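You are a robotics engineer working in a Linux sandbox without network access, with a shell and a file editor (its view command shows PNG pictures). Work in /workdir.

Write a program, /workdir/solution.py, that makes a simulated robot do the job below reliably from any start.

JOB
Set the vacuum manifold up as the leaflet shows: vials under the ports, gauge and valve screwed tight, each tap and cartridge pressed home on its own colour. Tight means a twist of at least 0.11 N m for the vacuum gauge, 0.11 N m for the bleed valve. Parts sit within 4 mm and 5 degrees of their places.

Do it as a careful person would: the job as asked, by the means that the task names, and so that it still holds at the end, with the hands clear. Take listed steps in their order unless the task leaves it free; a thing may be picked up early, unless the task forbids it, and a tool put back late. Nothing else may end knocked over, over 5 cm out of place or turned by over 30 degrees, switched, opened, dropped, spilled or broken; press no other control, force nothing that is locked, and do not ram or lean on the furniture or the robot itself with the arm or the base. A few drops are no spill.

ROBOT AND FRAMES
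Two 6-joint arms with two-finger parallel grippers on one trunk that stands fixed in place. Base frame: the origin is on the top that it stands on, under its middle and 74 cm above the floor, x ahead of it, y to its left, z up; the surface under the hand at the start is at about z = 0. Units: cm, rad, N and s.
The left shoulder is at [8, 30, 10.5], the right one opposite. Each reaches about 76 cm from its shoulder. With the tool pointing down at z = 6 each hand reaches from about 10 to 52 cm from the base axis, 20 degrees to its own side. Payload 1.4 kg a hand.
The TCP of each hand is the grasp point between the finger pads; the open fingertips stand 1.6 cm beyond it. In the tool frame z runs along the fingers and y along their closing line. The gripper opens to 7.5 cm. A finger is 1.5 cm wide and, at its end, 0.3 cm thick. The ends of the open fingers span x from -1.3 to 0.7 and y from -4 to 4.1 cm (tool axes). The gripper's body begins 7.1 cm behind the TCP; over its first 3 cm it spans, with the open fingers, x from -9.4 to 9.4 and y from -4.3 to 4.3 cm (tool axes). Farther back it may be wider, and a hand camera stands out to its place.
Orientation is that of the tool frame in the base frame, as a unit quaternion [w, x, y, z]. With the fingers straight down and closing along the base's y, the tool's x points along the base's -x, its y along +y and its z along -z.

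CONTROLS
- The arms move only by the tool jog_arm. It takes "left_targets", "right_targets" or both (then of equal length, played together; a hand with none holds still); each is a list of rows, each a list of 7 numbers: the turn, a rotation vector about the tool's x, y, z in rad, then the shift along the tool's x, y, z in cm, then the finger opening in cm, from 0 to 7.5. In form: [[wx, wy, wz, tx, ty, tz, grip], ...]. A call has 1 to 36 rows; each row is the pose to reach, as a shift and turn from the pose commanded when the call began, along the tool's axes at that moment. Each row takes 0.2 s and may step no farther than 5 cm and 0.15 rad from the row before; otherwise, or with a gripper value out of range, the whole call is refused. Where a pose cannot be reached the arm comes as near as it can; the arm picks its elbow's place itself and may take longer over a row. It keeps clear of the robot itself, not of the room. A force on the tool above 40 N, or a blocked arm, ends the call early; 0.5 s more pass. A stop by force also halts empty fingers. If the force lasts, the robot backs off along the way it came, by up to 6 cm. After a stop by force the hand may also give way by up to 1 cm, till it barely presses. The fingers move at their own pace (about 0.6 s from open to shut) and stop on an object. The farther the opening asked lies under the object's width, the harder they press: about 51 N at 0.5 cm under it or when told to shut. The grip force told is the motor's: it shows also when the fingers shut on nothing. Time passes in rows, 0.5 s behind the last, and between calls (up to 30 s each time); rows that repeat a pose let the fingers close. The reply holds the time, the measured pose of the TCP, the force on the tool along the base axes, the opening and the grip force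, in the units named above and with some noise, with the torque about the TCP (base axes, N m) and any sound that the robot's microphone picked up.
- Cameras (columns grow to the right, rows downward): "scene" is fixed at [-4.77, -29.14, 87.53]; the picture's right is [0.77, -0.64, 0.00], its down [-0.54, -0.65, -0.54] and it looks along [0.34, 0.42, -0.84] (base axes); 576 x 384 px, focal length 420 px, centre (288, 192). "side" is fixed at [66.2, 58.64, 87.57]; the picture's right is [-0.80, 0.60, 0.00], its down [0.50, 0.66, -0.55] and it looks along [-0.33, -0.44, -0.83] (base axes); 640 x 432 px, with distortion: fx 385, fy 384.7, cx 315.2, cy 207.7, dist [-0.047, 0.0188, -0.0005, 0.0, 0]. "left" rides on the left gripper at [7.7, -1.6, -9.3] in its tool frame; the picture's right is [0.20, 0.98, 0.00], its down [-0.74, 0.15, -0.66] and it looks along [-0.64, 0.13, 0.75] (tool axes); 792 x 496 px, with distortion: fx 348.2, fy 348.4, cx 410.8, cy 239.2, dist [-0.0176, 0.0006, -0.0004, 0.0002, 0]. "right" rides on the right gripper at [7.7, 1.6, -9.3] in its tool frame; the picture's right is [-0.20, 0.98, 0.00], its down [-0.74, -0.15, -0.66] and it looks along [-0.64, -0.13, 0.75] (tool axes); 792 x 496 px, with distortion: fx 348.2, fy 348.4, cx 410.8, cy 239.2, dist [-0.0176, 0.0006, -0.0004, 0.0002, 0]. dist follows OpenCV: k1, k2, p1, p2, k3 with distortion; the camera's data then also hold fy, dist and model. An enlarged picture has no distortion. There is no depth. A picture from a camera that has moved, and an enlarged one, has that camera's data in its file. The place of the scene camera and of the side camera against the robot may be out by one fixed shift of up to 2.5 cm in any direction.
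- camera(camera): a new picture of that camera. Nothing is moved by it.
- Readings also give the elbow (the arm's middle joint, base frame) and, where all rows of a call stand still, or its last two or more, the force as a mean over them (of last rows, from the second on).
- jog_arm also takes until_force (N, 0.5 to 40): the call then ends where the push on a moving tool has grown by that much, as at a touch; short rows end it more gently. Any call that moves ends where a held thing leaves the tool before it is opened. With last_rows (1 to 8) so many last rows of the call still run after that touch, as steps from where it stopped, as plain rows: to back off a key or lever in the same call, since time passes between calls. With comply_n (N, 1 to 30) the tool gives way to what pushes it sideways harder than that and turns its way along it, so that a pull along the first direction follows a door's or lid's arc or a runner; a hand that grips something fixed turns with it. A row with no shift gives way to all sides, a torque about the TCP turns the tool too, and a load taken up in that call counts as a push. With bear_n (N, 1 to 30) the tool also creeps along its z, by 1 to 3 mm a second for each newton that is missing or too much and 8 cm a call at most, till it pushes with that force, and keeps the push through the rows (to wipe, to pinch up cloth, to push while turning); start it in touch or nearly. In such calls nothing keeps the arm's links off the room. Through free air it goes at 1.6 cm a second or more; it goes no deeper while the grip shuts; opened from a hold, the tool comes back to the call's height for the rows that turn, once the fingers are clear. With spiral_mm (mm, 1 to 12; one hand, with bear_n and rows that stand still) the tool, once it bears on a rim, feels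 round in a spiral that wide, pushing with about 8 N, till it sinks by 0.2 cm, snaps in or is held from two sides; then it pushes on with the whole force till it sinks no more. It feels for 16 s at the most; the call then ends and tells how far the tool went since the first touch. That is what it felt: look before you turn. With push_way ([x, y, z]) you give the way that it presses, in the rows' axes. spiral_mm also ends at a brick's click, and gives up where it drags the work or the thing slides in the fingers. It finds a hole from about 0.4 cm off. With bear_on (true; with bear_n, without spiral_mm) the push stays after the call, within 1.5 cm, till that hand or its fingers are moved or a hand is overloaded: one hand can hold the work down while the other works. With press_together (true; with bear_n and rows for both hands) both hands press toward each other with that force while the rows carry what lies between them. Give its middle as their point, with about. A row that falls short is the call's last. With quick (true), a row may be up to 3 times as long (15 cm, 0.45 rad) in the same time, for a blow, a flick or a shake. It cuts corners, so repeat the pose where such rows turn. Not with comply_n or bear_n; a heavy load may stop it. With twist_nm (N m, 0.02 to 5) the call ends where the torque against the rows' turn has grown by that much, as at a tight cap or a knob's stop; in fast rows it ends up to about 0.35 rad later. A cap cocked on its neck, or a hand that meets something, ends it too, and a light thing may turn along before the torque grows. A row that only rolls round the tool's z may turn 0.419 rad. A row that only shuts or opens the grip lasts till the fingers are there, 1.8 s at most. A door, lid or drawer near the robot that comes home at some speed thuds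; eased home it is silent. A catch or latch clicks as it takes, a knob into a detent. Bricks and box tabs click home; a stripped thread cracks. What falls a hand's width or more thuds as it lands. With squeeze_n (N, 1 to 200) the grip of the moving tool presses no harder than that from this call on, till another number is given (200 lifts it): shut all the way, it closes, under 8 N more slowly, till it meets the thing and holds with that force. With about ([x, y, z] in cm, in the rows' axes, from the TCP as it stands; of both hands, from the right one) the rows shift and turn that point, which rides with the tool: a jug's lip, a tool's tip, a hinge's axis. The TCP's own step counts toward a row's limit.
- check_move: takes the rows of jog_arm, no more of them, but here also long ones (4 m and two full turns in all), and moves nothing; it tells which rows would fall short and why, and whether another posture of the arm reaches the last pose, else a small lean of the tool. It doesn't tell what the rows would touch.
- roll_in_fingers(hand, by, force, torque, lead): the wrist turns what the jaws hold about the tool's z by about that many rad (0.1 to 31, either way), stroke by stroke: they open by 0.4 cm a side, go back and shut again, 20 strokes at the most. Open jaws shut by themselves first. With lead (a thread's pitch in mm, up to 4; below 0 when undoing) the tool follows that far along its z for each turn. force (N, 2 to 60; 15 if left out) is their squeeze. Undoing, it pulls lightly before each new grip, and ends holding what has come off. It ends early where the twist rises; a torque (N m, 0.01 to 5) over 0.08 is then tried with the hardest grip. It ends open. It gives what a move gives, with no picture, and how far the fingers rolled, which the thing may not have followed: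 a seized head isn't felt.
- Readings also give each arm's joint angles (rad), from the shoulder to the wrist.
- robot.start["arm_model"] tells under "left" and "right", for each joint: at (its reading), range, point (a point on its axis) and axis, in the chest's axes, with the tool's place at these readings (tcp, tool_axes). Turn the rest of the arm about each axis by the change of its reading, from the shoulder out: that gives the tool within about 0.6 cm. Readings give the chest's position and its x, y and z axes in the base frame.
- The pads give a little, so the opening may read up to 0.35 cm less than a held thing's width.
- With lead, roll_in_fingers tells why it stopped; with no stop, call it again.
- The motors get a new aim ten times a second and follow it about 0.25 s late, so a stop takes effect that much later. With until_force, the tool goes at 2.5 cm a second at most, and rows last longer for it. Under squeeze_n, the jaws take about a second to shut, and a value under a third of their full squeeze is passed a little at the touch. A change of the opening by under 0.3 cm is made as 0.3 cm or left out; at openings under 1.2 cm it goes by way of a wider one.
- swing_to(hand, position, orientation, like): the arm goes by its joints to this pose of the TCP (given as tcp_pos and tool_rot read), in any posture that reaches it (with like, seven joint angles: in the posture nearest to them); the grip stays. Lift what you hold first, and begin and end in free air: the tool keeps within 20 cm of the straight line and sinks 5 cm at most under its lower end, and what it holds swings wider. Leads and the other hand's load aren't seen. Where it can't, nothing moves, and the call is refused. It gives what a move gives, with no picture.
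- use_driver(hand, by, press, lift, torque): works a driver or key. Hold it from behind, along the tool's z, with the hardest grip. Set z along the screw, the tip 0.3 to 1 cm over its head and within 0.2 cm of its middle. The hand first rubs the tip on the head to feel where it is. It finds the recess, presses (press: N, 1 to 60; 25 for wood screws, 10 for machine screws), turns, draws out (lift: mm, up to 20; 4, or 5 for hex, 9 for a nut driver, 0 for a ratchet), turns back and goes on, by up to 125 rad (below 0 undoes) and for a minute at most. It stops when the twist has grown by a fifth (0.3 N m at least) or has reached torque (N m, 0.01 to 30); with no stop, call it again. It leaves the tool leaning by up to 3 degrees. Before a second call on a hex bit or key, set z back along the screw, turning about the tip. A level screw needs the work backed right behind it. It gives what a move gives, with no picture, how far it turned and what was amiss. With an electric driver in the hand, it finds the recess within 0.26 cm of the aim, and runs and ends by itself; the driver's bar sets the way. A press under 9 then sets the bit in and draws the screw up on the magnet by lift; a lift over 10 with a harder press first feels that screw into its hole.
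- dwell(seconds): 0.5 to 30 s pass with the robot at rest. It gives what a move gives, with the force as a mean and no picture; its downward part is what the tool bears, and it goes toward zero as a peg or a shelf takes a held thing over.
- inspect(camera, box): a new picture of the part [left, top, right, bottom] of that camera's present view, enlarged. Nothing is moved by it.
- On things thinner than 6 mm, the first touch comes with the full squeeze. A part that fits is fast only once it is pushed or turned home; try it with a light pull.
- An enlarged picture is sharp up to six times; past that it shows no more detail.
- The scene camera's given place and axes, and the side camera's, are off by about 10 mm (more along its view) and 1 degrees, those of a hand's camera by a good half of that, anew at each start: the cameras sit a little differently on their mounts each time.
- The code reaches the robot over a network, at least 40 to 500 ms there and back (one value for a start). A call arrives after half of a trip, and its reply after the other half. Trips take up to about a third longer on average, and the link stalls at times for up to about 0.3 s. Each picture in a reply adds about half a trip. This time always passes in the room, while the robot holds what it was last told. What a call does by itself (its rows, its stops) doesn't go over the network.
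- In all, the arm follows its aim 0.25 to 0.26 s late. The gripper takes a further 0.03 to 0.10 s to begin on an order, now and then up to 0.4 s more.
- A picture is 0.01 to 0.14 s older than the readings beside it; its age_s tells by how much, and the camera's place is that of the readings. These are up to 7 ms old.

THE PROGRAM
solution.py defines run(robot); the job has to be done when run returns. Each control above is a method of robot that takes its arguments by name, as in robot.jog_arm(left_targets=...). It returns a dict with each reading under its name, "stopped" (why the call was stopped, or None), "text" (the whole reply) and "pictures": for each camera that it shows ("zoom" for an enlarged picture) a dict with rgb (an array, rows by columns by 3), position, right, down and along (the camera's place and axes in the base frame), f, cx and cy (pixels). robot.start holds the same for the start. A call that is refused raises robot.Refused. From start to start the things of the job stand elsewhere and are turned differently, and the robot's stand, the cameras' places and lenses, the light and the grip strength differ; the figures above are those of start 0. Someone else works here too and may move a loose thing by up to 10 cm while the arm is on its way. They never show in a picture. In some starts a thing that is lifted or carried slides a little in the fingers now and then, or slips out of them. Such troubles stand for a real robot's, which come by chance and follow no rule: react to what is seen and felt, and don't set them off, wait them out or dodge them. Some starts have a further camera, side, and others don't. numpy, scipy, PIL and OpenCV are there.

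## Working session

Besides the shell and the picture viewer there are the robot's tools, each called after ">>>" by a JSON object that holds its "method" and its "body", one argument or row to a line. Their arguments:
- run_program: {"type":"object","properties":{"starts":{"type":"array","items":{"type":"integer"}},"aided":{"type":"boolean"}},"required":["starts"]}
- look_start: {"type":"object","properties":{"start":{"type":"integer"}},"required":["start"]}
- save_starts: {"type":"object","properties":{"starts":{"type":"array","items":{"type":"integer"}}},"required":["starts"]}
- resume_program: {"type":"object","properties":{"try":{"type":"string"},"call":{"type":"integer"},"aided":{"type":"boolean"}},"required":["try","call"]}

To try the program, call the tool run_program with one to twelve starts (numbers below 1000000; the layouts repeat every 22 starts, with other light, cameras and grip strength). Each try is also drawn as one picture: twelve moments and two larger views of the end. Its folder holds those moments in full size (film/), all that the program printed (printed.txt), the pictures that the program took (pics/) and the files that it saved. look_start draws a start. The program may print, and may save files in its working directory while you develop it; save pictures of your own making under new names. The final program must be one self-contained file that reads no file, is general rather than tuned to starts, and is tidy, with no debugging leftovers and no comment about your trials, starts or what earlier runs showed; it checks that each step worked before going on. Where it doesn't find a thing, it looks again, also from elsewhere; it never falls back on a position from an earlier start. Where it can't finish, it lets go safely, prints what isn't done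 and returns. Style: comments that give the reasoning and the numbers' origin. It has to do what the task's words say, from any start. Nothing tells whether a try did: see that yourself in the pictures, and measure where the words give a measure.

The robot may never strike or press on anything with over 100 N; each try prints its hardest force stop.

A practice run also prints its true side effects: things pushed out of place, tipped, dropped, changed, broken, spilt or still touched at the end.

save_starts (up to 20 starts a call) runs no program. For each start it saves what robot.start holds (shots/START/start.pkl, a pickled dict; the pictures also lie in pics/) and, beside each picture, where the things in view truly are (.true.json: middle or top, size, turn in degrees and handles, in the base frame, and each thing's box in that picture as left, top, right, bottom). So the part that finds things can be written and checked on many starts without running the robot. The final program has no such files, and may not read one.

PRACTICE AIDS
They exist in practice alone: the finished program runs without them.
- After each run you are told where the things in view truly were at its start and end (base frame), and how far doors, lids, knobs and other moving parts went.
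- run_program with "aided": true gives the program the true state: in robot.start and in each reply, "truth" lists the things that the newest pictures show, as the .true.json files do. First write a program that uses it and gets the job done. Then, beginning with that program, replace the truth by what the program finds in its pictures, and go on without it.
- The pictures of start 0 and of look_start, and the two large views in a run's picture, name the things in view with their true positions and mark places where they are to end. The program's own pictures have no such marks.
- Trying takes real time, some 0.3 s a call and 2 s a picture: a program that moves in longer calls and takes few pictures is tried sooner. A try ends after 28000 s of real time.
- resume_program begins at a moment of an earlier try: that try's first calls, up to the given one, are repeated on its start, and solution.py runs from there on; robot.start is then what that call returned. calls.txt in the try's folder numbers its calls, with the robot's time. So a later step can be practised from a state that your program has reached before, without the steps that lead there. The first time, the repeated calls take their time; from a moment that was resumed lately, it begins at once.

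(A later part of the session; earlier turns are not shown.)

```bash
cd /workdir; grep -c -E "TROUBLE the jaws (do not get round|have not shut on) the .* (cartridge|tap)" runs/01[678]_start*/log.txt | grep -v ":0"; for r in 017_start76 018_start90 018_start91; do echo == $r; grep -E "TROUBLE|SET|stage" runs/$r/log.txt | tail -32 | cut -d']' -f2- | cut -c1-70 | uniq -c | head -24; done
```

```text
runs/016_start59/log.txt:1
runs/016_start60/log.txt:2
runs/016_start62/log.txt:1
runs/016_start64/log.txt:3
runs/016_start65/log.txt:4
runs/016_start66/log.txt:2
runs/017_start67/log.txt:2
runs/017_start70/log.txt:3
runs/017_start71/log.txt:1
runs/017_start74/log.txt:2
runs/017_start76/log.txt:1
runs/017_start77/log.txt:1
runs/018_start78/log.txt:3
runs/018_start79/log.txt:4
runs/018_start80/log.txt:3
runs/018_start82/log.txt:4
runs/018_start84/log.txt:1
runs/018_start87/log.txt:2
runs/018_start88/log.txt:1
runs/018_start91/log.txt:1
runs/018_start98/log.txt:3
== 017_start76
      1  stage valve 11 cost 2.9 [21.46 42.51  1.3 ] slope 0.0
      1  SET valve
      1  stage blue tap 13 cost 6.2 [40.79 31.88  0.59] slope 0.0
      1  SET blue tap
      1  SET red tap
      1  stage purple tap 14 cost 5.7 [21.02 -9.46  0.59] slope 0.0
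      1  SET purple tap
      1  stage yellow tap 21 cost 7.4 [ 21.35 -17.09   0.59] slope 0.0
      1  SET yellow tap
      1  stage green tap 9 cost 6.2 [ 36.51 -22.5    0.59] slope 0.0
      1  SET green tap
      1  TROUBLE the jaws do not get round the yellow cartridge
      1  stage red cartridge 9 cost 3.7 [22.47 44.99  0.98] slope 0.04
      1  SET red cartridge
      1  stage green cartridge 12 cost 3.9 [ 21.99 -13.14   0.98] slope 0.04
      1  SET green cartridge
      1  stage yellow cartridge 14 cost 4.5 [ 21.36 -13.68   0.98] slope 0.04
      1  SET yellow cartridge
      1  stage blue cartridge 12 cost 4.9 [22.31  0.03  0.98] slope 0.04
      1  SET blue cartridge
     12  TROUBLE no grip on the purple cartridge
== 018_start90
      1  SET cover
      1  SET gauge
      1  stage valve 21 cost 3.0 [39.6  12.38  1.3 ] slope 0.0
      1  SET valve
      1  SET yellow tap
      1  SET blue tap
      1  SET green tap
      1  stage red tap 16 cost 5.9 [ 42.05 -18.75   0.59] slope 0.0
      1  SET red tap
      1  stage purple tap 11 cost 7.3 [28.74 13.95  0.59] slope 0.0
      1  SET purple tap
      1  stage green cartridge 8 cost 4.5 [33.4  14.85  0.98] slope 0.04
      1  TROUBLE the red cartridge is not where it was seen
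      1  SET green cartridge
      1  SET yellow cartridge
      1  stage purple cartridge 14 cost 4.2 [ 20.93 -49.2    0.98] slope 0.04
      1  SET purple cartridge
      1  stage blue cartridge 13 cost 4.8 [ 17.33 -51.21   0.98] slope 0.04
      1  SET blue cartridge
     13  TROUBLE no grip on the red cartridge
== 018_start91
      1  stage rack 16 cost 5.0 [33.63  7.56  4.  ] slope 1.0
      1  SET rack
      1  SET vial 1
      1  SET vial 2
      1  SET vial 3
      1  SET vial 4
      1  SET vial 5
      1  TROUBLE the jaws have not shut on the cover as they should
      1  TROUBLE the left arm stopped: stopped in row 7 (left hand): the held 
      1  SET cover
      1  TROUBLE the right arm stopped: stopped in row 5 (right hand): the hel
      1  SET valve
      1  TROUBLE the right arm cannot reach there
      1  SET gauge
      1  SET blue tap
      1  SET purple tap
      1  stage green tap 25 cost 4.7 [ 21.31 -66.19   0.59] slope 0.0
      1  SET green tap
      1  SET yellow tap
      1  TROUBLE the jaws have not shut on the red tap as they should
      1  stage red tap 40 cost 9.0 [14.88 14.64  0.59] slope 0.0
      1  TROUBLE the red tap does not sit in its place
      1  TROUBLE the red tap was not found
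      1  TROUBLE the red tap is not where it was seen
```

```bash
cd /workdir; cp solution.py old/c019.py; cp -r src old/src019; grep -c "#dev" solution.py; pgrep -fa python | head; free -m | head -2; df -h /workdir | tail -1
```

```text
0
               total        used        free      shared  buff/cache   available
Mem:            3984         361        3158          13         730        3622
/dev/vda        252G   21G   61G  26% /
```

>>> {"method": "run_program", "body": {
  "starts": [99,26,27,29,30,31,81,83,85,86,89]
}}

```text
start 99: the program ran to its end; ended at 2110 s after 1128 calls; force stops 0; side effects: none; picture: runs/019_start99/film.png
truly, at the start (base frame, cm): manifold tank middle [20.5, 22.4, 5.0], turned 93.0 degrees; manifold tube rack middle [44.3, 49.1, 4.4], turned -90.0 degrees; manifold cover middle [14.5, 50.9, 3.1], turned 164.0 degrees; collection vial middle [34.9, -17.9, 3.8], turned -77.0 degrees; collection vial middle [39.3, 5.0, 3.8], turned -12.0 degrees; collection vial middle [63.0, -11.4, 3.8], turned -122.0 degrees; collection vial middle [33.6, -29.2, 3.8], turned 7.0 degrees; collection vial middle [52.4, 18.2, 3.8], turned -116.0 degrees; red manifold tap middle [43.8, -14.2, 0.5], turned -106.0 degrees; red cartridge middle [42.4, 21.5, 0.9], turned 74.0 degrees; yellow manifold tap middle [30.7, -23.4, 0.5], turned 179.0 degrees; yellow cartridge middle [26.2, -11.4, 0.9], turned 54.0 degrees; green manifold tap middle [59.0, -27.0, 0.5], turned -60.0 degrees; green cartridge middle [38.1, 13.6, 0.9], turned -6.0 degrees; blue manifold tap middle [43.5, 9.1, 0.5], turned 97.0 degrees; blue cartridge middle [43.0, -24.8, 0.9], turned -46.0 degrees
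truly, at the end (base frame, cm): manifold tank middle [24.5, 22.4, 5.0], turned 92.0 degrees; manifold tube rack middle [24.6, 21.2, 5.1], turned 93.0 degrees; manifold cover middle [24.4, 21.2, 11.1], turned 92.0 degrees; collection vial middle [26.8, 25.2, 4.9], turned -14.0 degrees; collection vial middle [26.9, 21.5, 4.9], turned -55.0 degrees; collection vial middle [27.2, 17.5, 4.9], turned 129.0 degrees; collection vial middle [27.5, 13.7, 4.9], turned -120.0 degrees; red manifold tap middle [26.8, 13.6, 13.2], turned -77.0 degrees; red cartridge middle [27.1, 13.7, 17.9], turned -58.0 degrees; yellow manifold tap middle [26.6, 17.4, 13.2], turned -74.0 degrees; yellow cartridge middle [26.9, 17.5, 17.9], turned -172.0 degrees; green manifold tap middle [26.5, 21.1, 13.2], turned -71.0 degrees; green cartridge middle [26.8, 21.3, 17.9], turned -162.0 degrees; blue manifold tap middle [27.0, 25.1, 13.2], turned 93.0 degrees; blue cartridge middle [26.6, 25.0, 17.9], turned -151.0 degrees; purple manifold tap middle [26.8, 29.0, 13.2], turned 117.0 degrees
n its place.
Taking the vial 2 with the right hand.
Trying anew: the vial 2 does not go in
The vial 2 is in its place.
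Taking the vial 3 with the right hand.
The vial 3 is in its place.
Taking the vial 4 with the left hand.
The vial 4 is in its place.
Taking the vial 5 with the left hand.
The vial 5 is in its place.
Taking the cover with the left hand.
The cover is in its place.
Taking the gauge with the left hand.
The gauge is in its place.
Taking the valve with the right hand.
Putting the valve down, to take it anew.
Taking the valve with the left hand.
Putting the valve down, to take it anew.
Taking the valve with the left hand.
Putting the valve down, to take it anew.
Taking the valve with the left hand.
The valve is in its place.
Taking the yellow tap with the right hand.
The yellow tap is in its place.
Taking the purple tap with the right hand.
Putting the purple tap down, to take it anew.
Taking the purple tap with the left hand.
The purple tap is in its place.
Taking the green tap with the right hand.
The green tap is in its place.
Taking the red tap with the right hand.
Trying anew: the jaws do not get round the red tap
Taking the blue tap with the left hand.
Putting the blue tap down, to take it anew.
Taking the blue tap with the left hand.
The blue tap is in its place.
Taking the red tap with the right hand.
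Putting the red tap down, to take it anew.
Taking the red tap with the right hand.
The red tap is in its place.
Taking the red cartridge with the left hand.
Trying anew: the jaws do not get round the red cartridge
Taking the red cartridge with the right hand.
The red cartridge is in its place.
Taking the yellow cartridge with the left hand.
Putting the yellow cartridge down, to take it anew.
Taking the yellow cartridge with the left hand.
The yellow cartridge is in its place.
Taking the purple cartridge with the right hand.
Putting the purple cartridge down, to take it anew.
Taking the purple cartridge with the left hand.
The purple cartridge is in its place.
Taking the blue cartridge with the right hand.
Putting the blue cartridge down, to take it anew.
Taking the blue cartridge with the left hand.
The blue cartridge is in its place.
Taking the green cartridge with the left hand.
Putting the green cartridge down, to take it anew.
Taking the green cartridge with the left hand.
Trying anew: the jaws do not get round the green cartridge
Taking the green cartridge with the left hand.
The green cartridge is in its place.
The manifold is set up.

start 26: the program ran to its end; ended at 2013 s after 1008 calls; force stops 0; side effects: none; picture: runs/019_start26/film.png
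truly, at the start (base frame, cm): manifold tank middle [31.0, 18.7, 5.0], turned -90.0 degrees; manifold tube rack middle [46.4, 55.4, 4.4], turned -85.0 degrees; manifold cover middle [23.0, 53.0, 3.1], turned 29.0 degrees; collection vial middle [13.3, 9.2, 3.8], turned -49.0 degrees; collection vial middle [54.4, 6.1, 3.8], turned 44.0 degrees; collection vial middle [20.9, -10.8, 3.8], turned -143.0 degrees; collection vial middle [41.5, 11.0, 3.8], turned 47.0 degrees; collection vial middle [17.4, -6.9, 3.8], turned -87.0 degrees; red manifold tap middle [56.1, -18.0, 0.5], turned -17.0 degrees; red cartridge middle [36.2, 0.8, 0.9], turned -85.0 degrees; yellow manifold tap middle [42.7, 23.8, 0.5], turned 1.0 degrees; yellow cartridge middle [34.7, -24.9, 0.9], turned 124.0 degrees; green manifold tap middle [8.7, -15.7, 0.5], turned 162.0 degrees; green cartridge middle [53.5, 17.3, 0.9], turned -12.0 degrees; blue manifold tap middle [21.2, 20.0, 0.5], turned 95.0 degrees; blue cartridge middle [26.3, -10.2, 0.9], turned -93.0 degrees
truly, at the end (base frame, cm): manifold tank middle [32.1, 27.4, 5.0], turned -90.0 degrees; manifold tube rack middle [32.2, 28.5, 5.1], turned -90.0 degrees; manifold cover middle [32.0, 28.5, 11.1], turned -90.0 degrees; collection vial middle [30.0, 21.0, 4.9], turned -27.0 degrees; collection vial middle [29.9, 36.2, 4.9], turned -161.0 degrees; collection vial middle [29.8, 28.5, 4.9], turned -107.0 degrees; collection vial middle [29.9, 32.3, 4.9], turned 48.0 degrees; collection vial middle [29.9, 24.7, 4.9], turned -3.0 degrees; red manifold tap middle [30.0, 36.2, 13.2], turned 101.0 degrees; red cartridge middle [29.6, 36.2, 17.9], turned 159.0 degrees; yellow manifold tap middle [29.9, 32.6, 13.2], turned 133.0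 degrees; yellow cartridge middle [29.6, 32.4, 17.9], turned 143.0 degrees; green manifold tap middle [29.4, 28.9, 13.2], turned -151.0 degrees; green cartridge middle [29.6, 28.6, 17.9], turned -168.0 degrees; blue manifold tap middle [29.8, 24.5, 13.2], turned 49.0 degrees; blue cartridge middle [29.6, 24.8, 17.9], turned 129.0 degrees
Taking the rack with the left hand.
Trying anew: the manifold is not where it was seen
Taking the rack with the left hand.
The rack is in its place.
Taking the vial 2 with the left hand.
The vial 2 is in its place.
Taking the vial 3 with the left hand.
The vial 3 is in its place.
Taking the vial 4 with the left hand.
The vial 4 is in its place.
Taking the vial 5 with the left hand.
The vial 5 is in its place.
Taking the vial 1 with the left hand.
Putting the vial 1 down, to take it anew.
Taking the vial 1 with the left hand.
The vial 1 is in its place.
Putting the valve down, to take it anew.
Taking the cover with the left hand.
The cover is in its place.
Taking the gauge with the left hand.
The gauge is in its place.
Taking the valve with the left hand.
The valve is in its place.
Taking the purple tap with the left hand.
The purple tap is in its place.
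Taking the green tap with the left hand.
The green tap is in its place.
Taking the red tap with the right hand.
Putting the red tap down, to take it anew.
Taking the red tap with the left hand.
The red tap is in its place.
Taking the blue tap with the left hand.
Trying anew: the left arm stopped: short by 1.1 cm and 0.0 rad
Taking the blue tap with the left hand.
Trying anew: the left arm stopped: short by 1.0 cm and 0.0 rad
Taking the blue tap with the left hand.
Trying anew: the jaws have not shut on the blue tap as they should
Taking the yellow tap with the left hand.
Putting the yellow tap down, to take it anew.
Taking the yellow tap with the left hand.
The yellow tap is in its place.
Taking the blue tap with the left hand.
Putting the blue tap down, to take it anew.
Taking the blue tap with the left hand.
The blue tap is in its place.
Taking the blue cartridge with the left hand.
The blue cartridge is in its place.
Taking the yellow cartridge with the right hand.
Putting the yellow cartridge down, to take it anew.
Taking the yellow cartridge with the left hand.
The yellow cartridge is in its place.
Taking the purple cartridge with the left hand.
Trying anew: the jaws do not get round the purple cartridge
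Taking the purple cartridge with the left hand.
The purple cartridge is in its place.
Taking the red cartridge with the left hand.
The red cartridge is in its place.
Taking the green cartridge with the left hand.
Putting the green cartridge down, to take it anew.
Taking the green cartridge with the left hand.
The green cartridge is in its place.
The manifold is set up.

start 27: the program ran to its end; ended at 2137 s after 1018 calls; force stops 0; side effects: none; picture: runs/019_start27/film.png
truly, at the start (base frame, cm): manifold tank middle [24.1, 10.4, 5.0], turned 34.0 degrees; manifold tube rack middle [52.8, 46.7, 4.4], turned 65.0 degrees; manifold cover middle [27.9, 39.8, 3.1], turned -13.0 degrees; collection vial middle [25.5, -17.3, 3.8], turned -123.0 degrees; collection vial middle [44.8, -20.0, 2.7], turned -109.0 degrees; collection vial middle [62.6, -22.4, 3.8], turned 123.0 degrees; collection vial middle [32.5, -32.9, 3.8], turned 62.0 degrees; collection vial middle [15.3, -11.4, 3.8], turned -86.0 degrees; red manifold tap middle [34.8, -15.7, 0.5], turned -154.0 degrees; red cartridge middle [50.2, 10.3, 0.9], turned 70.0 degrees; yellow manifold tap middle [45.0, -24.8, 0.7], turned 121.0 degrees; yellow cartridge middle [40.7, -2.5, 0.9], turned 131.0 degrees; green manifold tap middle [36.6, -35.5, 0.5], turned -145.0 degrees; green cartridge middle [53.9, -24.0, 0.9], turned 83.0 degrees; blue manifold tap middle [20.3, -15.6, 0.5], turned 154.0 degrees; blue cartridge middle [47.8, -33.1, 0.9], turned 129.0 degrees
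truly, at the end (base frame, cm): manifold tank middle [30.5, 10.8, 5.0], turned 33.0 degrees; manifold tube rack middle [29.5, 10.0, 5.1], turned 33.0 degrees; manifold cover middle [29.3, 10.0, 11.1], turned 33.0 degrees; collection vial middle [30.9, 8.1, 4.9], turned -51.0 degrees; collection vial middle [37.3, 12.3, 4.9], turned -127.0 degrees; collection vial middle [27.7, 6.0, 4.9], turned 158.0 degrees; collection vial middle [34.1, 10.2, 4.9], turned 172.0 degrees; collection vial middle [24.6, 3.8, 4.9], turned -37.0 degrees; red manifold tap middle [23.9, 3.7, 13.2], turned -65.0 degrees; red cartridge middle [24.2, 3.9, 17.9], turned -62.0 degrees; yellow manifold tap middle [27.2, 5.7, 13.2], turned -53.0 degrees; yellow cartridge middle [27.4, 5.9, 17.9], turned -62.0 degrees; green manifold tap middle [30.3, 7.9, 13.2], turned -79.0 degrees; green cartridge middle [30.6, 8.0, 17.9], turned -63.0 degrees; blue manifold tap middle [33.5, 10.0, 13.2], turned -81.0 degrees; blue cartridge middle [33.8, 10.0, 17.9], turned 95.0 degrees
Taking the rack with the left hand.
Trying anew: the rack does not go in
Taking the rack with the left hand.
The rack is in its place.
Taking the vial 1 with the left hand.
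The vial 1 is in its place.
Taking the vial 2 with the right hand.
The vial 2 is in its place.
Taking the vial 3 with the left hand.
The vial 3 is in its place.
Taking the vial 4 with the right hand.
The vial 4 is in its place.
Taking the vial 5 with the right hand.
Putting the vial 5 down, to take it anew.
Taking the vial 5 with the left hand.
The vial 5 is in its place.
Taking the cover with the left hand.
The cover is in its place.
Taking the valve with the right hand.
Putting the valve down, to take it anew.
Taking the valve with the right hand.
The valve is in its place.
Taking the gauge with the left hand.
Putting the gauge down, to take it anew.
Taking the gauge with the left hand.
Trying anew: the left arm stopped: short by 0.0 cm and 0.07 rad
Trying anew: the left arm stopped: stopped in row 5 (left hand): the held thing left the tool; the commanded pose is now the measured one
The gauge is in its place.
Taking the red tap with the right hand.
The red tap is in its place.
Taking the green tap with the right hand.
The green tap is in its place.
Taking the yellow tap with the right hand.
Trying anew: the jaws have not shut on the yellow tap as they should
Taking the yellow tap with the right hand.
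The yellow tap is in its place.
Taking the blue tap with the right hand.
The blue tap is in its place.
Taking the purple tap with the left hand.
The purple tap is in its place.
Taking the red cartridge with the right hand.
The red cartridge is in its place.
Taking the yellow cartridge with the right hand.
The yellow cartridge is in its place.
Taking the green cartridge with the right hand.
The green cartridge is in its place.
Taking the blue cartridge with the right hand.
Putting the blue cartridge down, to take it anew.
Taking the blue cartridge with the left hand.
The blue cartridge is in its place.
Taking the purple cartridge with the right hand.
Putting the purple cartridge down, to take it anew.
Taking the purple cartridge with the left hand.
The purple cartridge is in its place.
The manifold is set up.

start 29: the program ran to its end; ended at 2059 s after 965 calls; force stops 0; side effects: none; picture: runs/019_start29/film.png
truly, at the start (base frame, cm): manifold tank middle [27.3, 13.8, 5.0], turned 157.0 degrees; manifold tube rack middle [45.3, 33.9, 4.4], turned -162.0 degrees; manifold cover middle [18.8, 42.6, 3.1], turned -96.0 degrees; collection vial middle [35.4, -18.6, 3.8], turned -40.0 degrees; collection vial middle [58.8, -17.6, 3.8], turned 160.0 degrees; collection vial middle [31.1, -34.9, 3.8], turned 30.0 degrees; collection vial middle [51.0, -32.3, 3.8], turned -128.0 degrees; collection vial middle [14.4, -20.7, 3.8], turned -29.0 degrees; red manifold tap middle [44.5, -24.6, 0.5], turned -58.0 degrees; red cartridge middle [52.0, 15.7, 0.9], turned -102.0 degrees; yellow manifold tap middle [38.8, -33.8, 0.5], turned -30.0 degrees; yellow cartridge middle [33.7, -25.7, 0.9], turned -87.0 degrees; green manifold tap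 middle [44.0, -0.1, 0.5], turned 115.0 degrees; green cartridge middle [20.9, -4.9, 0.9], turned -82.0 degrees; blue manifold tap middle [49.4, 11.0, 0.5], turned 4.0 degrees; blue cartridge middle [34.5, -10.9, 0.9], turned -83.0 degrees
truly, at the end (base frame, cm): manifold tank middle [27.3, 13.8, 5.0], turned 157.0 degrees; manifold tube rack middle [28.4, 13.4, 5.1], turned 158.0 degrees; manifold cover middle [28.4, 13.3, 11.1], turned 157.0 degrees; collection vial middle [22.2, 18.4, 4.9], turned -46.0 degrees; collection vial middle [32.8, 14.2, 4.9], turned -156.0 degrees; collection vial middle [25.7, 17.1, 4.9], turned -170.0 degrees; collection vial middle [29.4, 15.6, 4.9], turned 102.0 degrees; red manifold tap middle [36.1, 12.4, 13.2], turned -65.0 degrees; red cartridge middle [36.4, 12.5, 17.9], turned 1.0 degrees; yellow manifold tap middle [33.2, 14.0, 13.2], turned 88.0 degrees; yellow cartridge middle [32.9, 14.0, 17.9], turned 79.0 degrees; green manifold tap middle [29.7, 15.4, 13.2], turned 57.0 degrees; green cartridge middle [29.4, 15.5, 17.9], turned 94.0 degrees; blue manifold tap middle [26.2, 17.0, 13.2], turned 74.0 degrees; blue cartridge middle [25.9, 17.0, 17.9], turned 96.0 degrees; purple manifold tap middle [22.5, 18.9, 13.2], turned 155.0 degrees
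Taking the rack with the left hand.
The rack is in its place.
Taking the vial 1 with the right hand.
The vial 1 is in its place.
Taking the vial 2 with the right hand.
The vial 2 is in its place.
Taking the vial 3 with the right hand.
Putting the vial 3 down, to take it anew.
Taking the vial 3 with the left hand.
The vial 3 is in its place.
Taking the vial 4 with the right hand.
The vial 4 is in its place.
Taking the vial 5 with the right hand.
The vial 5 is in its place.
Taking the cover with the left hand.
The cover is in its place.
Taking the gauge with the right hand.
The gauge is in its place.
Taking the valve with the left hand.
Putting the valve down, to take it anew.
Taking the valve with the left hand.
The valve is in its place.
Taking the red tap with the right hand.
The red tap is in its place.
Taking the green tap with the left hand.
Putting the green tap down, to take it anew.
Taking the green tap with the left hand.
The green tap is in its place.
Taking the yellow tap with the right hand.
Putting the yellow tap down, to take it anew.
Taking the yellow tap with the left hand.
The yellow tap is in its place.
Taking the blue tap with the left hand.
Putting the blue tap down, to take it anew.
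Taking the blue tap with the left hand.
The blue tap is in its place.
Taking the purple tap with the right hand.
Trying anew: the jaws have not shut on the purple tap as they should
Taking the purple tap with the right hand.
Putting the purple tap down, to take it anew.
Trying anew: the right arm stopped: stopped in row 10 (right hand): the held thing left the tool; the commanded pose is now the measured one
Taking the purple tap with the right hand.
Putting the purple tap down, to take it anew.
Taking the purple tap with the left hand.
The purple tap is in its place.
Taking the purple cartridge with the left hand.
Putting the purple cartridge down, to take it anew.
Taking the purple cartridge with the right hand.
The purple cartridge is in its place.
Taking the green cartridge with the left hand.
The green cartridge is in its place.
Taking the blue cartridge with the left hand.
The blue cartridge is in its place.
Taking the red cartridge with the left hand.
The red cartridge is in its place.
Taking the yellow cartridge with the right hand.
Putting the yellow cartridge down, to take it anew.
Taking the yellow cartridge with the left hand.
The yellow cartridge is in its place.
The manifold is set up.

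start 30: the program ran to its end; ended at 1918 s after 1017 calls; force stops 1, the hardest at 40 N; side effects: none; picture: runs/019_start30/film.png
truly, at the start (base frame, cm): manifold tank middle [31.0, 18.7, 5.0], turned -90.0 degrees; manifold tube rack middle [42.0, 46.4, 4.4], turned 82.0 degrees; manifold cover middle [22.0, 50.0, 3.1], turned -54.0 degrees; collection vial middle [20.1, -17.5, 3.8], turned -166.0 degrees; collection vial middle [39.8, 27.9, 3.8], turned -26.0 degrees; collection vial middle [39.4, -30.7, 3.8], turned -153.0 degrees; collection vial middle [43.2, -8.3, 3.8], turned 57.0 degrees; collection vial middle [57.7, -21.5, 3.8], turned -137.0 degrees; red manifold tap middle [21.7, -10.2, 0.5], turned 30.0 degrees; red cartridge middle [47.6, 31.8, 0.9], turned 168.0 degrees; yellow manifold tap middle [26.4, 0.9, 0.5], turned 65.0 degrees; yellow cartridge middle [55.8, -8.1, 0.9], turned 70.0 degrees; green manifold tap middle [52.4, 10.1, 0.5], turned -66.0 degrees; green cartridge middle [45.9, -24.6, 0.9], turned -63.0 degrees; blue manifold tap middle [45.8, 9.4, 0.5], turned 50.0 degrees; blue cartridge middle [34.9, -10.0, 0.9], turned 65.0 degrees
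truly, at the end (base frame, cm): manifold tank middle [31.0, 18.7, 5.0], turned -90.0 degrees; manifold tube rack middle [31.0, 19.8, 5.1], turned -90.0 degrees; manifold cover middle [30.9, 19.9, 11.1], turned -90.0 degrees; collection vial middle [28.6, 27.3, 4.9], turned -53.0 degrees; collection vial middle [28.7, 12.2, 4.9], turned -33.0 degrees; collection vial middle [28.6, 23.5, 4.9], turned 57.0 degrees; collection vial middle [28.6, 15.9, 4.9], turned 99.0 degrees; collection vial middle [28.7, 19.9, 4.9], turned -80.0 degrees; red manifold tap middle [28.8, 27.6, 13.2], turned 102.0 degrees; red cartridge middle [28.5, 27.6, 17.9], turned 125.0 degrees; yellow manifold tap middle [28.4, 24.1, 13.2], turned -172.0 degrees; yellow cartridge middle [28.5, 23.8, 17.9], turned -152.0 degrees; green manifold tap middle [28.4, 20.3, 13.2], turned -166.0 degrees; green cartridge middle [28.5, 19.9, 17.9], turned -166.0 degrees; blue manifold tap middle [28.5, 16.5, 13.2], turned -171.0 degrees; blue cartridge middle [28.5, 16.1, 17.9], turned -53.0 degrees
Taking the rack with the left hand.
The rack is in its place.
Taking the vial 1 with the left hand.
The vial 1 is in its place.
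Taking the vial 3 with the right hand.
The vial 3 is in its place.
Taking the vial 4 with the left hand.
The vial 4 is in its place.
Taking the vial 5 with the left hand.
The vial 5 is in its place.
Taking the vial 2 with the right hand.
Putting the vial 2 down, to take it anew.
Taking the vial 2 with the left hand.
The vial 2 is in its place.
Taking the cover with the left hand.
The cover is in its place.
Taking the gauge with the left hand.
The gauge is in its place.
Taking the valve with the left hand.
Putting the valve down, to take it anew.
Taking the valve with the right hand.
The valve is in its place.
Taking the green tap with the left hand.
The green tap is in its place.
Taking the purple tap with the right hand.
Trying anew: the purple tap does not go in
Putting the purple tap down, to take it anew.
Taking the purple tap with the left hand.
Trying anew: the purple tap is not where it was seen
Taking the red tap with the right hand.
Putting the red tap down, to take it anew.
Taking the red tap with the left hand.
The red tap is in its place.
Taking the yellow tap with the left hand.
Putting the yellow tap down, to take it anew.
Taking the yellow tap with the left hand.
The yellow tap is in its place.
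Taking the blue tap with the left hand.
Putting the blue tap down, to take it anew.
Taking the blue tap with the left hand.
The blue tap is in its place.
Taking the purple tap with the right hand.
The purple tap is in its place.
Taking the blue cartridge with the right hand.
The blue cartridge is in its place.
Taking the purple cartridge with the left hand.
The purple cartridge is in its place.
Taking the yellow cartridge with the right hand.
Putting the yellow cartridge down, to take it anew.
Taking the yellow cartridge with the left hand.
Trying anew: the jaws do not get round the yellow cartridge
Taking the yellow cartridge with the left hand.
The yellow cartridge is in its place.
Taking the green cartridge with the right hand.
Putting the green cartridge down, to take it anew.
Taking the green cartridge with the left hand.
The green cartridge is in its place.
Taking the red cartridge with the left hand.
Putting the red cartridge down, to take it anew.
Taking the red cartridge with the left hand.
The red cartridge is in its place.
The manifold is set up.

start 31: the program ran to its end; ended at 1733 s after 984 calls; force stops 0; side effects: none; picture: runs/019_start31/film.png
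truly, at the start (base frame, cm): manifold tank middle [31.0, 13.7, 5.0], turned -90.0 degrees; manifold tube rack middle [51.4, 54.1, 4.4], turned -63.0 degrees; manifold cover middle [32.2, 44.5, 3.1], turned 87.0 degrees; collection vial middle [56.0, -13.9, 3.8], turned -152.0 degrees; collection vial middle [13.7, -9.7, 3.8], turned -61.0 degrees; collection vial middle [58.2, -19.1, 3.8], turned -151.0 degrees; collection vial middle [33.7, -31.6, 3.8], turned 107.0 degrees; collection vial middle [33.5, -8.6, 3.8], turned -29.0 degrees; red manifold tap middle [16.4, 15.3, 0.5], turned -14.0 degrees; red cartridge middle [20.7, -28.2, 0.9], turned -86.0 degrees; yellow manifold tap middle [33.7, -12.2, 0.5], turned -177.0 degrees; yellow cartridge middle [36.1, -4.0, 0.9], turned -82.0 degrees; green manifold tap middle [44.9, -6.7, 0.5], turned -63.0 degrees; green cartridge middle [21.3, -18.4, 0.9], turned -88.0 degrees; blue manifold tap middle [43.1, -26.1, 0.5], turned -137.0 degrees; blue cartridge middle [41.3, 16.7, 0.9], turned -116.0 degrees
truly, at the end (base frame, cm): manifold tank middle [31.0, 13.7, 5.0], turned -90.0 degrees; manifold tube rack middle [30.9, 14.9, 5.1], turned -90.0 degrees; manifold cover middle [31.0, 14.9, 11.1], turned -90.0 degrees; collection vial middle [28.5, 22.4, 4.9], turned -43.0 degrees; collection vial middle [28.6, 18.6, 4.9], turned 88.0 degrees; collection vial middle [28.6, 11.2, 4.9], turned -58.0 degrees; collection vial middle [28.5, 15.0, 4.9], turned -124.0 degrees; collection vial middle [28.6, 7.2, 4.9], turned -128.0 degrees; red manifold tap middle [28.5, 22.8, 13.2], turned -178.0 degrees; red cartridge middle [28.6, 22.5, 17.9], turned 119.0 degrees; yellow manifold tap middle [28.5, 19.0, 13.2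], turned -171.0 degrees; yellow cartridge middle [28.6, 18.7, 18.2], turned -153.0 degrees; green manifold tap middle [28.4, 15.2, 13.2], turned -156.0 degrees; green cartridge middle [28.6, 14.9, 17.9], turned -162.0 degrees; blue manifold tap middle [28.6, 11.4, 13.2], turned -176.0 degrees; blue cartridge middle [28.6, 11.1, 17.9], turned -168.0 degrees
Taking the rack with the left hand.
The rack is in its place.
Taking the vial 1 with the right hand.
Trying anew: the jaws do not get round the vial 1
Taking the vial 1 with the right hand.
Putting the vial 1 down, to take it anew.
Taking the vial 1 with the left hand.
The vial 1 is in its place.
Taking the vial 2 with the left hand.
The vial 2 is in its place.
Taking the vial 3 with the right hand.
The vial 3 is in its place.
Taking the vial 4 with the right hand.
The vial 4 is in its place.
Taking the vial 5 with the left hand.
The vial 5 is in its place.
Taking the cover with the left hand.
The cover is in its place.
Taking the gauge with the left hand.
The gauge is in its place.
Taking the valve with the left hand.
The valve is in its place.
Taking the purple tap with the left hand.
The purple tap is in its place.
Taking the red tap with the left hand.
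The red tap is in its place.
Taking the blue tap with the right hand.
Trying anew: the jaws have not shut on the blue tap as they should
Taking the blue tap with the right hand.
Putting the blue tap down, to take it anew.
Taking the blue tap with the left hand.
The blue tap is in its place.
Taking the green tap with the right hand.
Putting the green tap down, to take it anew.
Taking the green tap with the left hand.
The green tap is in its place.
Taking the yellow tap with the right hand.
Putting the yellow tap down, to take it anew.
Taking the yellow tap with the left hand.
The yellow tap is in its place.
Taking the red cartridge with the left hand.
The red cartridge is in its place.
Taking the green cartridge with the left hand.
The green cartridge is in its place.
Taking the blue cartridge with the left hand.
The blue cartridge is in its place.
Taking the purple cartridge with the left hand.
Putting the purple cartridge down, to take it anew.
Taking the purple cartridge with the left hand.
The purple cartridge is in its place.
Taking the yellow cartridge with the right hand.
Putting the yellow cartridge down, to take it anew.
Taking the yellow cartridge with the left hand.
The yellow cartridge is in its place.
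The manifold is set up.

start 81: the program ran to its end; ended at 1042 s after 446 calls; force stops 0; side effects: none; picture: runs/019_start81/film.png
truly, at the start (base frame, cm): manifold tank middle [26.6, 11.8, 5.0], turned -91.0 degrees; manifold tube rack middle [47.9, 53.8, 4.4], turned -59.0 degrees; manifold cover middle [21.6, 44.5, 3.1], turned -9.0 degrees; collection vial middle [17.1, 14.1, 3.8], turned -153.0 degrees; collection vial middle [31.0, -9.2, 3.8], turned 147.0 degrees; collection vial middle [10.8, 5.5, 3.8], turned 145.0 degrees; collection vial middle [30.2, -21.4, 3.8], turned 1.0 degrees; collection vial middle [28.8, -30.0, 3.8], turned 140.0 degrees; red manifold tap middle [39.5, -25.5, 0.5], turned 28.0 degrees; red cartridge middle [12.4, -9.9, 0.9], turned -84.0 degrees; yellow manifold tap middle [12.4, -21.0, 0.5], turned -169.0 degrees; yellow cartridge middle [40.7, 4.4, 0.9], turned -39.0 degrees; green manifold tap middle [48.3, 5.7, 0.5], turned -155.0 degrees; green cartridge middle [41.1, 34.3, 0.9], turned -67.0 degrees; blue manifold tap middle [47.4, 25.9, 0.5], turned 16.0 degrees; blue cartridge middle [37.7, 20.1, 0.9], turned -105.0 degrees
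truly, at the end (base frame, cm): manifold tank middle [19.8, 13.0, 5.0], turned -136.0 degrees; manifold tube rack middle [42.5, 30.2, 5.4], turned 168.0 degrees; manifold cover middle [21.6, 44.5, 3.1], turned -9.0 degrees; collection vial middle [13.7, 18.4, 0.8], turned -71.0 degrees; collection vial middle [31.0, -9.2, 3.8], turned 147.0 degrees; collection vial middle [-1.5, 12.6, 0.8], turned 44.0 degrees; collection vial middle [34.1, 12.2, 3.8], turned 106.0 degrees; collection vial middle [28.8, -30.0, 3.8], turned 140.0 degrees; red manifold tap middle [39.5, -25.5, 0.5], turned 28.0 degrees; red cartridge middle [12.4, -9.9, 0.9], turned -84.0 degrees; yellow manifold tap middle [12.4, -21.0, 0.5], turned -169.0 degrees; yellow cartridge middle [40.7, 4.4, 0.9], turned -39.0 degrees; green manifold tap middle [48.3, 5.7, 0.5], turned -155.0 degrees; green cartridge middle [42.6, 34.9, 1.3], turned 22.0 degrees; blue manifold tap middle [46.8, 24.3, 0.6], turned 34.0 degrees; blue cartridge middle [37.7, 20.1, 0.9], turned -105.0 degrees
Taking the rack with the left hand.
The rack is in its place.
Taking the vial 1 with the left hand.
Trying anew: the vial 1 is not where it was seen
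Taking the vial 2 with the left hand.
Trying anew: the vial 2 is not where it was seen
Taking the vial 3 with the right hand.
Trying anew: the manifold is not where it was seen
Trying anew: the manifold was not found
Trying anew: the manifold is not where it was seen
Trying anew: the manifold was not found
Putting the vial 3 down, to take it anew.
Taking the vial 3 with the left hand.
Trying anew: the manifold is not where it was seen
Trying anew: the manifold was not found
Trying anew: the manifold is not where it was seen
Trying anew: the manifold was not found
Putting the vial 3 down, to take it anew.
Taking the vial 3 with the left hand.
Trying anew: the manifold is not where it was seen
Trying anew: the manifold was not found
Trying anew: the manifold is not where it was seen
Trying anew: the manifold was not found
Putting the vial 3 down, to take it anew.
Taking the vial 3 with the left hand.
Trying anew: the manifold is not where it was seen
Trying anew: the manifold is not where it was seen
Trying anew: the manifold was not found
Putting the vial 3 down, to take it anew.
Not done: vial 1, vial 2, vial 3, vial 4, vial 5, cover, gauge, valve, red tap, yellow tap, green tap, blue tap, purple tap, red cartridge, yellow cartridge, green cartridge, blue cartridge, purple cartridge

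start 83: the program ran to its end; ended at 2059 s after 1103 calls; force stops 0; side effects: none; picture: runs/019_start83/film.png
truly, at the start (base frame, cm): manifold tank middle [31.0, 18.7, 5.0], turned -90.0 degrees; manifold tube rack middle [44.3, 46.0, 4.4], turned -82.0 degrees; manifold cover middle [21.1, 46.2, 3.1], turned -171.0 degrees; collection vial middle [34.8, -17.1, 3.8], turned 153.0 degrees; collection vial middle [56.1, -3.7, 3.8], turned -118.0 degrees; collection vial middle [36.0, -0.5, 3.8], turned 125.0 degrees; collection vial middle [12.4, -20.8, 3.8], turned 32.0 degrees; collection vial middle [44.9, -9.5, 3.8], turned 178.0 degrees; red manifold tap middle [46.3, -30.6, 0.5], turned 12.0 degrees; red cartridge middle [12.0, 14.3, 0.9], turned -163.0 degrees; yellow manifold tap middle [11.2, 0.5, 0.5], turned -97.0 degrees; yellow cartridge middle [61.0, -9.9, 0.9], turned 136.0 degrees; green manifold tap middle [20.4, -11.2, 0.5], turned 175.0 degrees; green cartridge middle [15.8, -9.1, 0.9], turned 83.0 degrees; blue manifold tap middle [40.9, 9.8, 0.5], turned 83.0 degrees; blue cartridge middle [30.7, -21.8, 0.9], turned -66.0 degrees
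truly, at the end (base frame, cm): manifold tank middle [31.0, 18.7, 5.0], turned -90.0 degrees; manifold tube rack middle [31.2, 19.8, 5.1], turned -90.0 degrees; manifold cover middle [31.0, 20.1, 11.1], turned -90.0 degrees; collection vial middle [28.9, 12.2, 4.9], turned -59.0 degrees; collection vial middle [28.9, 23.7, 4.9], turned -40.0 degrees; collection vial middle [28.8, 15.9, 4.9], turned -158.0 degrees; collection vial middle [28.9, 27.5, 4.9], turned -149.0 degrees; collection vial middle [28.9, 19.7, 4.9], turned -134.0 degrees; red cartridge middle [28.5, 27.7, 17.9], turned 132.0 degrees; yellow manifold tap middle [28.5, 24.2, 13.2], turned -169.0 degrees; yellow cartridge middle [28.6, 23.9, 17.9], turned 155.0 degrees; green manifold tap middle [28.6, 20.4, 13.2], turned 176.0 degrees; green cartridge middle [28.6, 20.1, 17.9], turned -156.0 degrees; blue manifold tap middle [28.6, 16.6, 13.2], turned 177.0 degrees; blue cartridge middle [28.5, 16.3, 17.9], turned -166.0 degrees; purple manifold tap middle [28.2, 12.4, 13.2], turned -82.0 degrees
al 2 down, to take it anew.
Taking the vial 2 with the left hand.
The vial 2 is in its place.
Taking the vial 1 with the right hand.
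Putting the vial 1 down, to take it anew.
Taking the vial 1 with the left hand.
The vial 1 is in its place.
Taking the cover with the left hand.
The cover is in its place.
Taking the gauge with the left hand.
The gauge is in its place.
Taking the valve with the left hand.
Putting the valve down, to take it anew.
Taking the valve with the left hand.
The valve is in its place.
Taking the green tap with the left hand.
The green tap is in its place.
Taking the purple tap with the right hand.
Putting the purple tap down, to take it anew.
Taking the purple tap with the right hand.
The purple tap is in its place.
Taking the red tap with the right hand.
Putting the red tap down, to take it anew.
Taking the red tap with the left hand.
The red tap is in its place.
Taking the yellow tap with the right hand.
Putting the yellow tap down, to take it anew.
Taking the yellow tap with the left hand.
The yellow tap is in its place.
Taking the blue tap with the left hand.
Putting the blue tap down, to take it anew.
Taking the blue tap with the left hand.
The blue tap is in its place.
Taking the red cartridge with the left hand.
The red cartridge is in its place.
Taking the blue cartridge with the left hand.
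The blue cartridge is in its place.
Taking the green cartridge with the left hand.
Putting the green cartridge down, to take it anew.
Taking the green cartridge with the left hand.
Trying anew: the jaws do not get round the green cartridge
Taking the green cartridge with the left hand.
The green cartridge is in its place.
Taking the yellow cartridge with the right hand.
Trying anew: the jaws do not get round the yellow cartridge
Taking the yellow cartridge with the right hand.
Trying anew: the jaws do not get round the yellow cartridge
Taking the yellow cartridge with the right hand.
Trying anew: the jaws do not get round the yellow cartridge
Taking the yellow cartridge with the right hand.
Putting the yellow cartridge down, to take it anew.
Taking the yellow cartridge with the left hand.
The yellow cartridge is in its place.
Taking the purple cartridge with the right hand.
Trying anew: the jaws do not get round the purple cartridge
Taking the purple cartridge with the right hand.
Putting the purple cartridge down, to take it anew.
Taking the purple cartridge with the right hand.
The purple cartridge is in its place.
The manifold is set up.

start 85: the program ran to its end; ended at 2436 s after 1062 calls; force stops 0; side effects: none; picture: runs/019_start85/film.png
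truly, at the start (base frame, cm): manifold tank middle [23.9, -14.1, 5.0], turned -83.0 degrees; manifold tube rack middle [52.1, 26.2, 4.4], turned 134.0 degrees; manifold cover middle [18.2, 12.9, 3.1], turned -80.0 degrees; collection vial middle [54.1, -46.6, 3.8], turned 71.0 degrees; collection vial middle [52.4, -18.1, 3.8], turned -173.0 degrees; collection vial middle [42.2, -0.8, 3.8], turned 50.0 degrees; collection vial middle [60.1, -47.3, 3.8], turned -100.0 degrees; collection vial middle [46.5, -54.6, 3.8], turned -62.0 degrees; red manifold tap middle [46.6, -24.8, 0.5], turned -131.0 degrees; red cartridge middle [35.7, -43.0, 0.9], turned -94.0 degrees; yellow manifold tap middle [33.7, -36.4, 0.5], turned 135.0 degrees; yellow cartridge middle [44.3, -39.6, 0.9], turned 78.0 degrees; green manifold tap middle [35.7, -20.8, 0.5], turned -29.0 degrees; green cartridge middle [39.3, -10.1, 0.9], turned -81.0 degrees; blue manifold tap middle [52.4, -26.1, 0.5], turned 116.0 degrees; blue cartridge middle [45.9, -20.0, 0.9], turned 50.0 degrees
truly, at the end (base frame, cm): manifold tank middle [23.9, -14.1, 5.0], turned -83.0 degrees; manifold tube rack middle [23.9, -12.8, 5.1], turned -83.0 degrees; manifold cover middle [23.8, -12.9, 11.1], turned -83.0 degrees; collection vial middle [22.5, -20.7, 4.9], turned 129.0 degrees; collection vial middle [20.6, -5.5, 4.9], turned 171.0 degrees; collection vial middle [21.1, -9.4, 4.9], turned -2.0 degrees; collection vial middle [22.1, -16.8, 4.9], turned 30.0 degrees; collection vial middle [21.5, -13.1, 4.9], turned -47.0 degrees; red manifold tap middle [20.5, -5.3, 13.2], turned -180.0 degrees; red cartridge middle [20.5, -5.6, 17.9], turned 56.0 degrees; yellow manifold tap middle [20.9, -9.1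, 13.2], turned -178.0 degrees; yellow cartridge middle [20.9, -9.4, 17.9], turned -174.0 degrees; green manifold tap middle [21.1, -13.2, 13.2], turned -81.0 degrees; green cartridge middle [21.4, -13.2, 17.9], turned 45.0 degrees; blue manifold tap middle [21.6, -16.8, 13.2], turned -119.0 degrees; blue cartridge middle [21.9, -16.9, 17.9], turned 178.0 degrees
ace.
Taking the vial 1 with the right hand.
The vial 1 is in its place.
Taking the vial 2 with the right hand.
The vial 2 is in its place.
Taking the vial 3 with the right hand.
The vial 3 is in its place.
Taking the vial 5 with the right hand.
The vial 5 is in its place.
Taking the vial 4 with the right hand.
The vial 4 is in its place.
Taking the cover with the right hand.
The cover is in its place.
Taking the gauge with the left hand.
The gauge is in its place.
Taking the valve with the right hand.
Putting the valve down, to take it anew.
Taking the valve with the right hand.
The valve is in its place.
Taking the green tap with the right hand.
Trying anew: the jaws have not shut on the green tap as they should
Taking the green tap with the right hand.
The green tap is in its place.
Taking the blue tap with the right hand.
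Trying anew: the jaws do not get round the blue tap
Taking the blue tap with the right hand.
Putting the blue tap down, to take it anew.
Taking the blue tap with the right hand.
The blue tap is in its place.
Taking the red tap with the right hand.
The red tap is in its place.
Taking the purple tap with the right hand.
Trying anew: the jaws do not get round the purple tap
Taking the yellow tap with the right hand.
Putting the yellow tap down, to take it anew.
Taking the yellow tap with the right hand.
The yellow tap is in its place.
Taking the purple tap with the right hand.
Putting the purple tap down, to take it anew.
Taking the purple tap with the right hand.
The purple tap is in its place.
Taking the purple cartridge with the right hand.
Putting the purple cartridge down, to take it anew.
Taking the purple cartridge with the left hand.
The purple cartridge is in its place.
Taking the green cartridge with the left hand.
The green cartridge is in its place.
Taking the yellow cartridge with the right hand.
Putting the yellow cartridge down, to take it anew.
Taking the yellow cartridge with the right hand.
The yellow cartridge is in its place.
Taking the blue cartridge with the right hand.
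The blue cartridge is in its place.
Taking the red cartridge with the right hand.
Trying anew: the jaws have not shut on the red cartridge as they should
Taking the red cartridge with the right hand.
Trying anew: the red cartridge is not where it was seen
Taking the red cartridge with the right hand.
Putting the red cartridge down, to take it anew.
Taking the red cartridge with the left hand.
The red cartridge is in its place.
The manifold is set up.

start 86: the program ran to its end; ended at 1976 s after 979 calls; force stops 0; side effects: none; picture: runs/019_start86/film.png
truly, at the start (base frame, cm): manifold tank middle [18.6, -2.0, 5.0], turned -179.0 degrees; manifold tube rack middle [49.4, 16.8, 4.4], turned -80.0 degrees; manifold cover middle [28.8, 27.6, 3.1], turned 78.0 degrees; collection vial middle [49.4, 2.2, 3.8], turned -112.0 degrees; collection vial middle [38.5, -59.2, 3.8], turned 149.0 degrees; collection vial middle [45.2, -35.0, 3.8], turned -161.0 degrees; collection vial middle [43.3, -29.3, 3.8], turned -43.0 degrees; collection vial middle [54.5, -35.8, 3.8], turned -65.0 degrees; red manifold tap middle [36.0, -26.7, 0.5], turned -34.0 degrees; red cartridge middle [37.5, -14.0, 0.9], turned -100.0 degrees; yellow manifold tap middle [39.6, -55.5, 0.5], turned -75.0 degrees; yellow cartridge middle [48.7, -19.8, 0.9], turned -176.0 degrees; green manifold tap middle [52.4, -46.4, 0.5], turned 4.0 degrees; green cartridge middle [38.9, 3.1, 0.9], turned -105.0 degrees; blue manifold tap middle [23.3, -25.1, 0.5], turned -70.0 degrees; blue cartridge middle [42.4, -10.0, 0.9], turned -76.0 degrees
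truly, at the end (base frame, cm): manifold tank middle [18.6, -2.0, 5.0], turned -180.0 degrees; manifold tube rack middle [20.0, -2.0, 5.1], turned -180.0 degrees; manifold cover middle [19.9, -2.1, 11.1], turned -180.0 degrees; collection vial middle [20.1, 0.5, 4.9], turned -64.0 degrees; collection vial middle [16.1, 0.4, 4.9], turned -89.0 degrees; collection vial middle [12.5, 0.5, 4.9], turned 109.0 degrees; collection vial middle [27.6, 0.4, 4.9], turned -44.0 degrees; red manifold tap middle [27.1, 0.3, 13.2], turned -98.0 degrees; red cartridge middle [27.5, 0.3, 17.9], turned 69.0 degrees; yellow manifold tap middle [23.3, 0.3, 13.2], turned -90.0 degrees; yellow cartridge middle [23.7, 0.3, 17.9], turned -70.0 degrees; green manifold tap middle [20.1, 0.0, 13.2], turned 46.0 degrees; green cartridge middle [19.9, 0.3, 17.9], turned 54.0 degrees; blue manifold tap middle [16.3, 0.0, 13.2], turned 33.0 degrees; blue cartridge middle [16.1, 0.3, 17.9], turned -69.0 degrees; purple manifold tap middle [12.5, 0.0, 13.2], turned 29.0 degrees
Taking the rack with the left hand.
The rack is in its place.
Taking the vial 1 with the right hand.
The vial 1 is in its place.
Taking the vial 2 with the right hand.
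The vial 2 is in its place.
Taking the vial 3 with the right hand.
The vial 3 is in its place.
Taking the vial 4 with the right hand.
The vial 4 is in its place.
Taking the vial 5 with the right hand.
The vial 5 is in its place.
Taking the cover with the left hand.
The cover is in its place.
Taking the gauge with the right hand.
The gauge is in its place.
Taking the valve with the right hand.
The valve is in its place.
Taking the yellow tap with the right hand.
The yellow tap is in its place.
Taking the red tap with the right hand.
Putting the red tap down, to take it anew.
Taking the red tap with the left hand.
The red tap is in its place.
Taking the blue tap with the right hand.
Putting the blue tap down, to take it anew.
Taking the blue tap with the left hand.
The blue tap is in its place.
Taking the purple tap with the left hand.
Putting the purple tap down, to take it anew.
Taking the purple tap with the left hand.
The purple tap is in its place.
Taking the green tap with the right hand.
Putting the green tap down, to take it anew.
Taking the green tap with the left hand.
The green tap is in its place.
Taking the purple cartridge with the right hand.
Putting the purple cartridge down, to take it anew.
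Taking the purple cartridge with the right hand.
The purple cartridge is in its place.
Taking the red cartridge with the left hand.
The red cartridge is in its place.
Taking the green cartridge with the left hand.
The green cartridge is in its place.
Taking the yellow cartridge with the right hand.
Trying anew: the jaws have not shut on the yellow cartridge as they should
Taking the yellow cartridge with the right hand.
Trying anew: the yellow cartridge is not where it was seen
Taking the blue cartridge with the right hand.
The blue cartridge is in its place.
Taking the yellow cartridge with the right hand.
The yellow cartridge is in its place.
The manifold is set up.

start 89: the program ran to its end; ended at 1939 s after 1043 calls; force stops 0; side effects: none; picture: runs/019_start89/film.png
truly, at the start (base frame, cm): manifold tank middle [31.1, 18.9, 5.0], turned -90.0 degrees; manifold tube rack middle [47.3, 60.2, 4.4], turned 102.0 degrees; manifold cover middle [24.4, 44.3, 3.1], turned 143.0 degrees; collection vial middle [21.7, 27.2, 3.8], turned -12.0 degrees; collection vial middle [24.7, -7.6, 3.8], turned -90.0 degrees; collection vial middle [36.4, -4.9, 3.8], turned -70.0 degrees; collection vial middle [42.4, 20.5, 3.8], turned 99.0 degrees; collection vial middle [13.3, 9.7, 3.8], turned 89.0 degrees; red manifold tap middle [42.7, -11.0, 0.5], turned 143.0 degrees; red cartridge middle [35.9, -14.7, 0.9], turned -96.0 degrees; yellow manifold tap middle [44.1, -4.9, 0.5], turned 32.0 degrees; yellow cartridge middle [52.6, 9.3, 0.9], turned 137.0 degrees; green manifold tap middle [23.4, -21.7, 0.5], turned -63.0 degrees; green cartridge middle [24.7, -0.5, 0.9], turned 71.0 degrees; blue manifold tap middle [15.2, 15.2, 0.5],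 turned 120.0 degrees; blue cartridge middle [52.5, 4.9, 0.9], turned -180.0 degrees
truly, at the end (base frame, cm): manifold tank middle [31.0, 18.9, 5.0], turned -90.0 degrees; manifold tube rack middle [30.9, 20.1, 5.1], turned -90.0 degrees; manifold cover middle [30.8, 20.1, 11.1], turned -90.0 degrees; collection vial middle [28.6, 16.2, 4.9], turned -57.0 degrees; collection vial middle [28.5, 27.7, 4.9], turned -5.0 degrees; collection vial middle [28.6, 12.4, 4.9], turned -68.0 degrees; collection vial middle [28.5, 23.9, 4.9], turned 178.0 degrees; collection vial middle [28.5, 20.0, 4.9], turned 93.0 degrees; red manifold tap middle [28.8, 27.6, 13.2], turned 55.0 degrees; red cartridge middle [28.5, 27.8, 17.9], turned 140.0 degrees; yellow manifold tap middle [28.4, 24.3, 13.2], turned -167.0 degrees; yellow cartridge middle [28.5, 24.0, 17.9], turned 169.0 degrees; green manifold tap middle [28.4, 20.5, 13.2], turned -168.0 degrees; green cartridge middle [28.5, 20.2, 17.9], turned -160.0 degrees; blue manifold tap middle [28.4, 16.7, 13.2], turned -172.0 degrees; blue cartridge middle [28.4, 16.4, 17.9], turned -164.0 degrees
Taking the rack with the left hand.
Trying anew: the rack is not where it was seen
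Taking the rack with the left hand.
The rack is in its place.
Taking the vial 1 with the left hand.
The vial 1 is in its place.
Taking the vial 2 with the left hand.
The vial 2 is in its place.
Taking the vial 3 with the left hand.
The vial 3 is in its place.
Taking the vial 4 with the left hand.
The vial 4 is in its place.
Taking the vial 5 with the left hand.
The vial 5 is in its place.
Taking the cover with the left hand.
The cover is in its place.
Taking the gauge with the left hand.
The gauge is in its place.
Taking the valve with the left hand.
Trying anew: the jaws have not shut on the valve as they should
Taking the valve with the left hand.
Putting the valve down, to take it anew.
Taking the valve with the left hand.
The valve is in its place.
Taking the green tap with the right hand.
Putting the green tap down, to take it anew.
Taking the green tap with the left hand.
The green tap is in its place.
Taking the purple tap with the left hand.
Trying anew: the jaws have not shut on the purple tap as they should
Taking the purple tap with the left hand.
Putting the purple tap down, to take it anew.
Taking the purple tap with the left hand.
The purple tap is in its place.
Taking the blue tap with the left hand.
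Putting the blue tap down, to take it anew.
Taking the blue tap with the left hand.
The blue tap is in its place.
Taking the red tap with the right hand.
Putting the red tap down, to take it anew.
Taking the red tap with the left hand.
The red tap is in its place.
Taking the yellow tap with the left hand.
Putting the yellow tap down, to take it anew.
Taking the yellow tap with the left hand.
The yellow tap is in its place.
Taking the purple cartridge with the left hand.
The purple cartridge is in its place.
Taking the yellow cartridge with the left hand.
The yellow cartridge is in its place.
Taking the red cartridge with the left hand.
The red cartridge is in its place.
Taking the green cartridge with the right hand.
Putting the green cartridge down, to take it anew.
Taking the green cartridge with the left hand.
The green cartridge is in its place.
Taking the blue cartridge with the right hand.
Trying anew: the jaws do not get round the blue cartridge
Taking the blue cartridge with the left hand.
Putting the blue cartridge down, to take it anew.
Taking the blue cartridge with the left hand.
The blue cartridge is in its place.
The manifold is set up.
```

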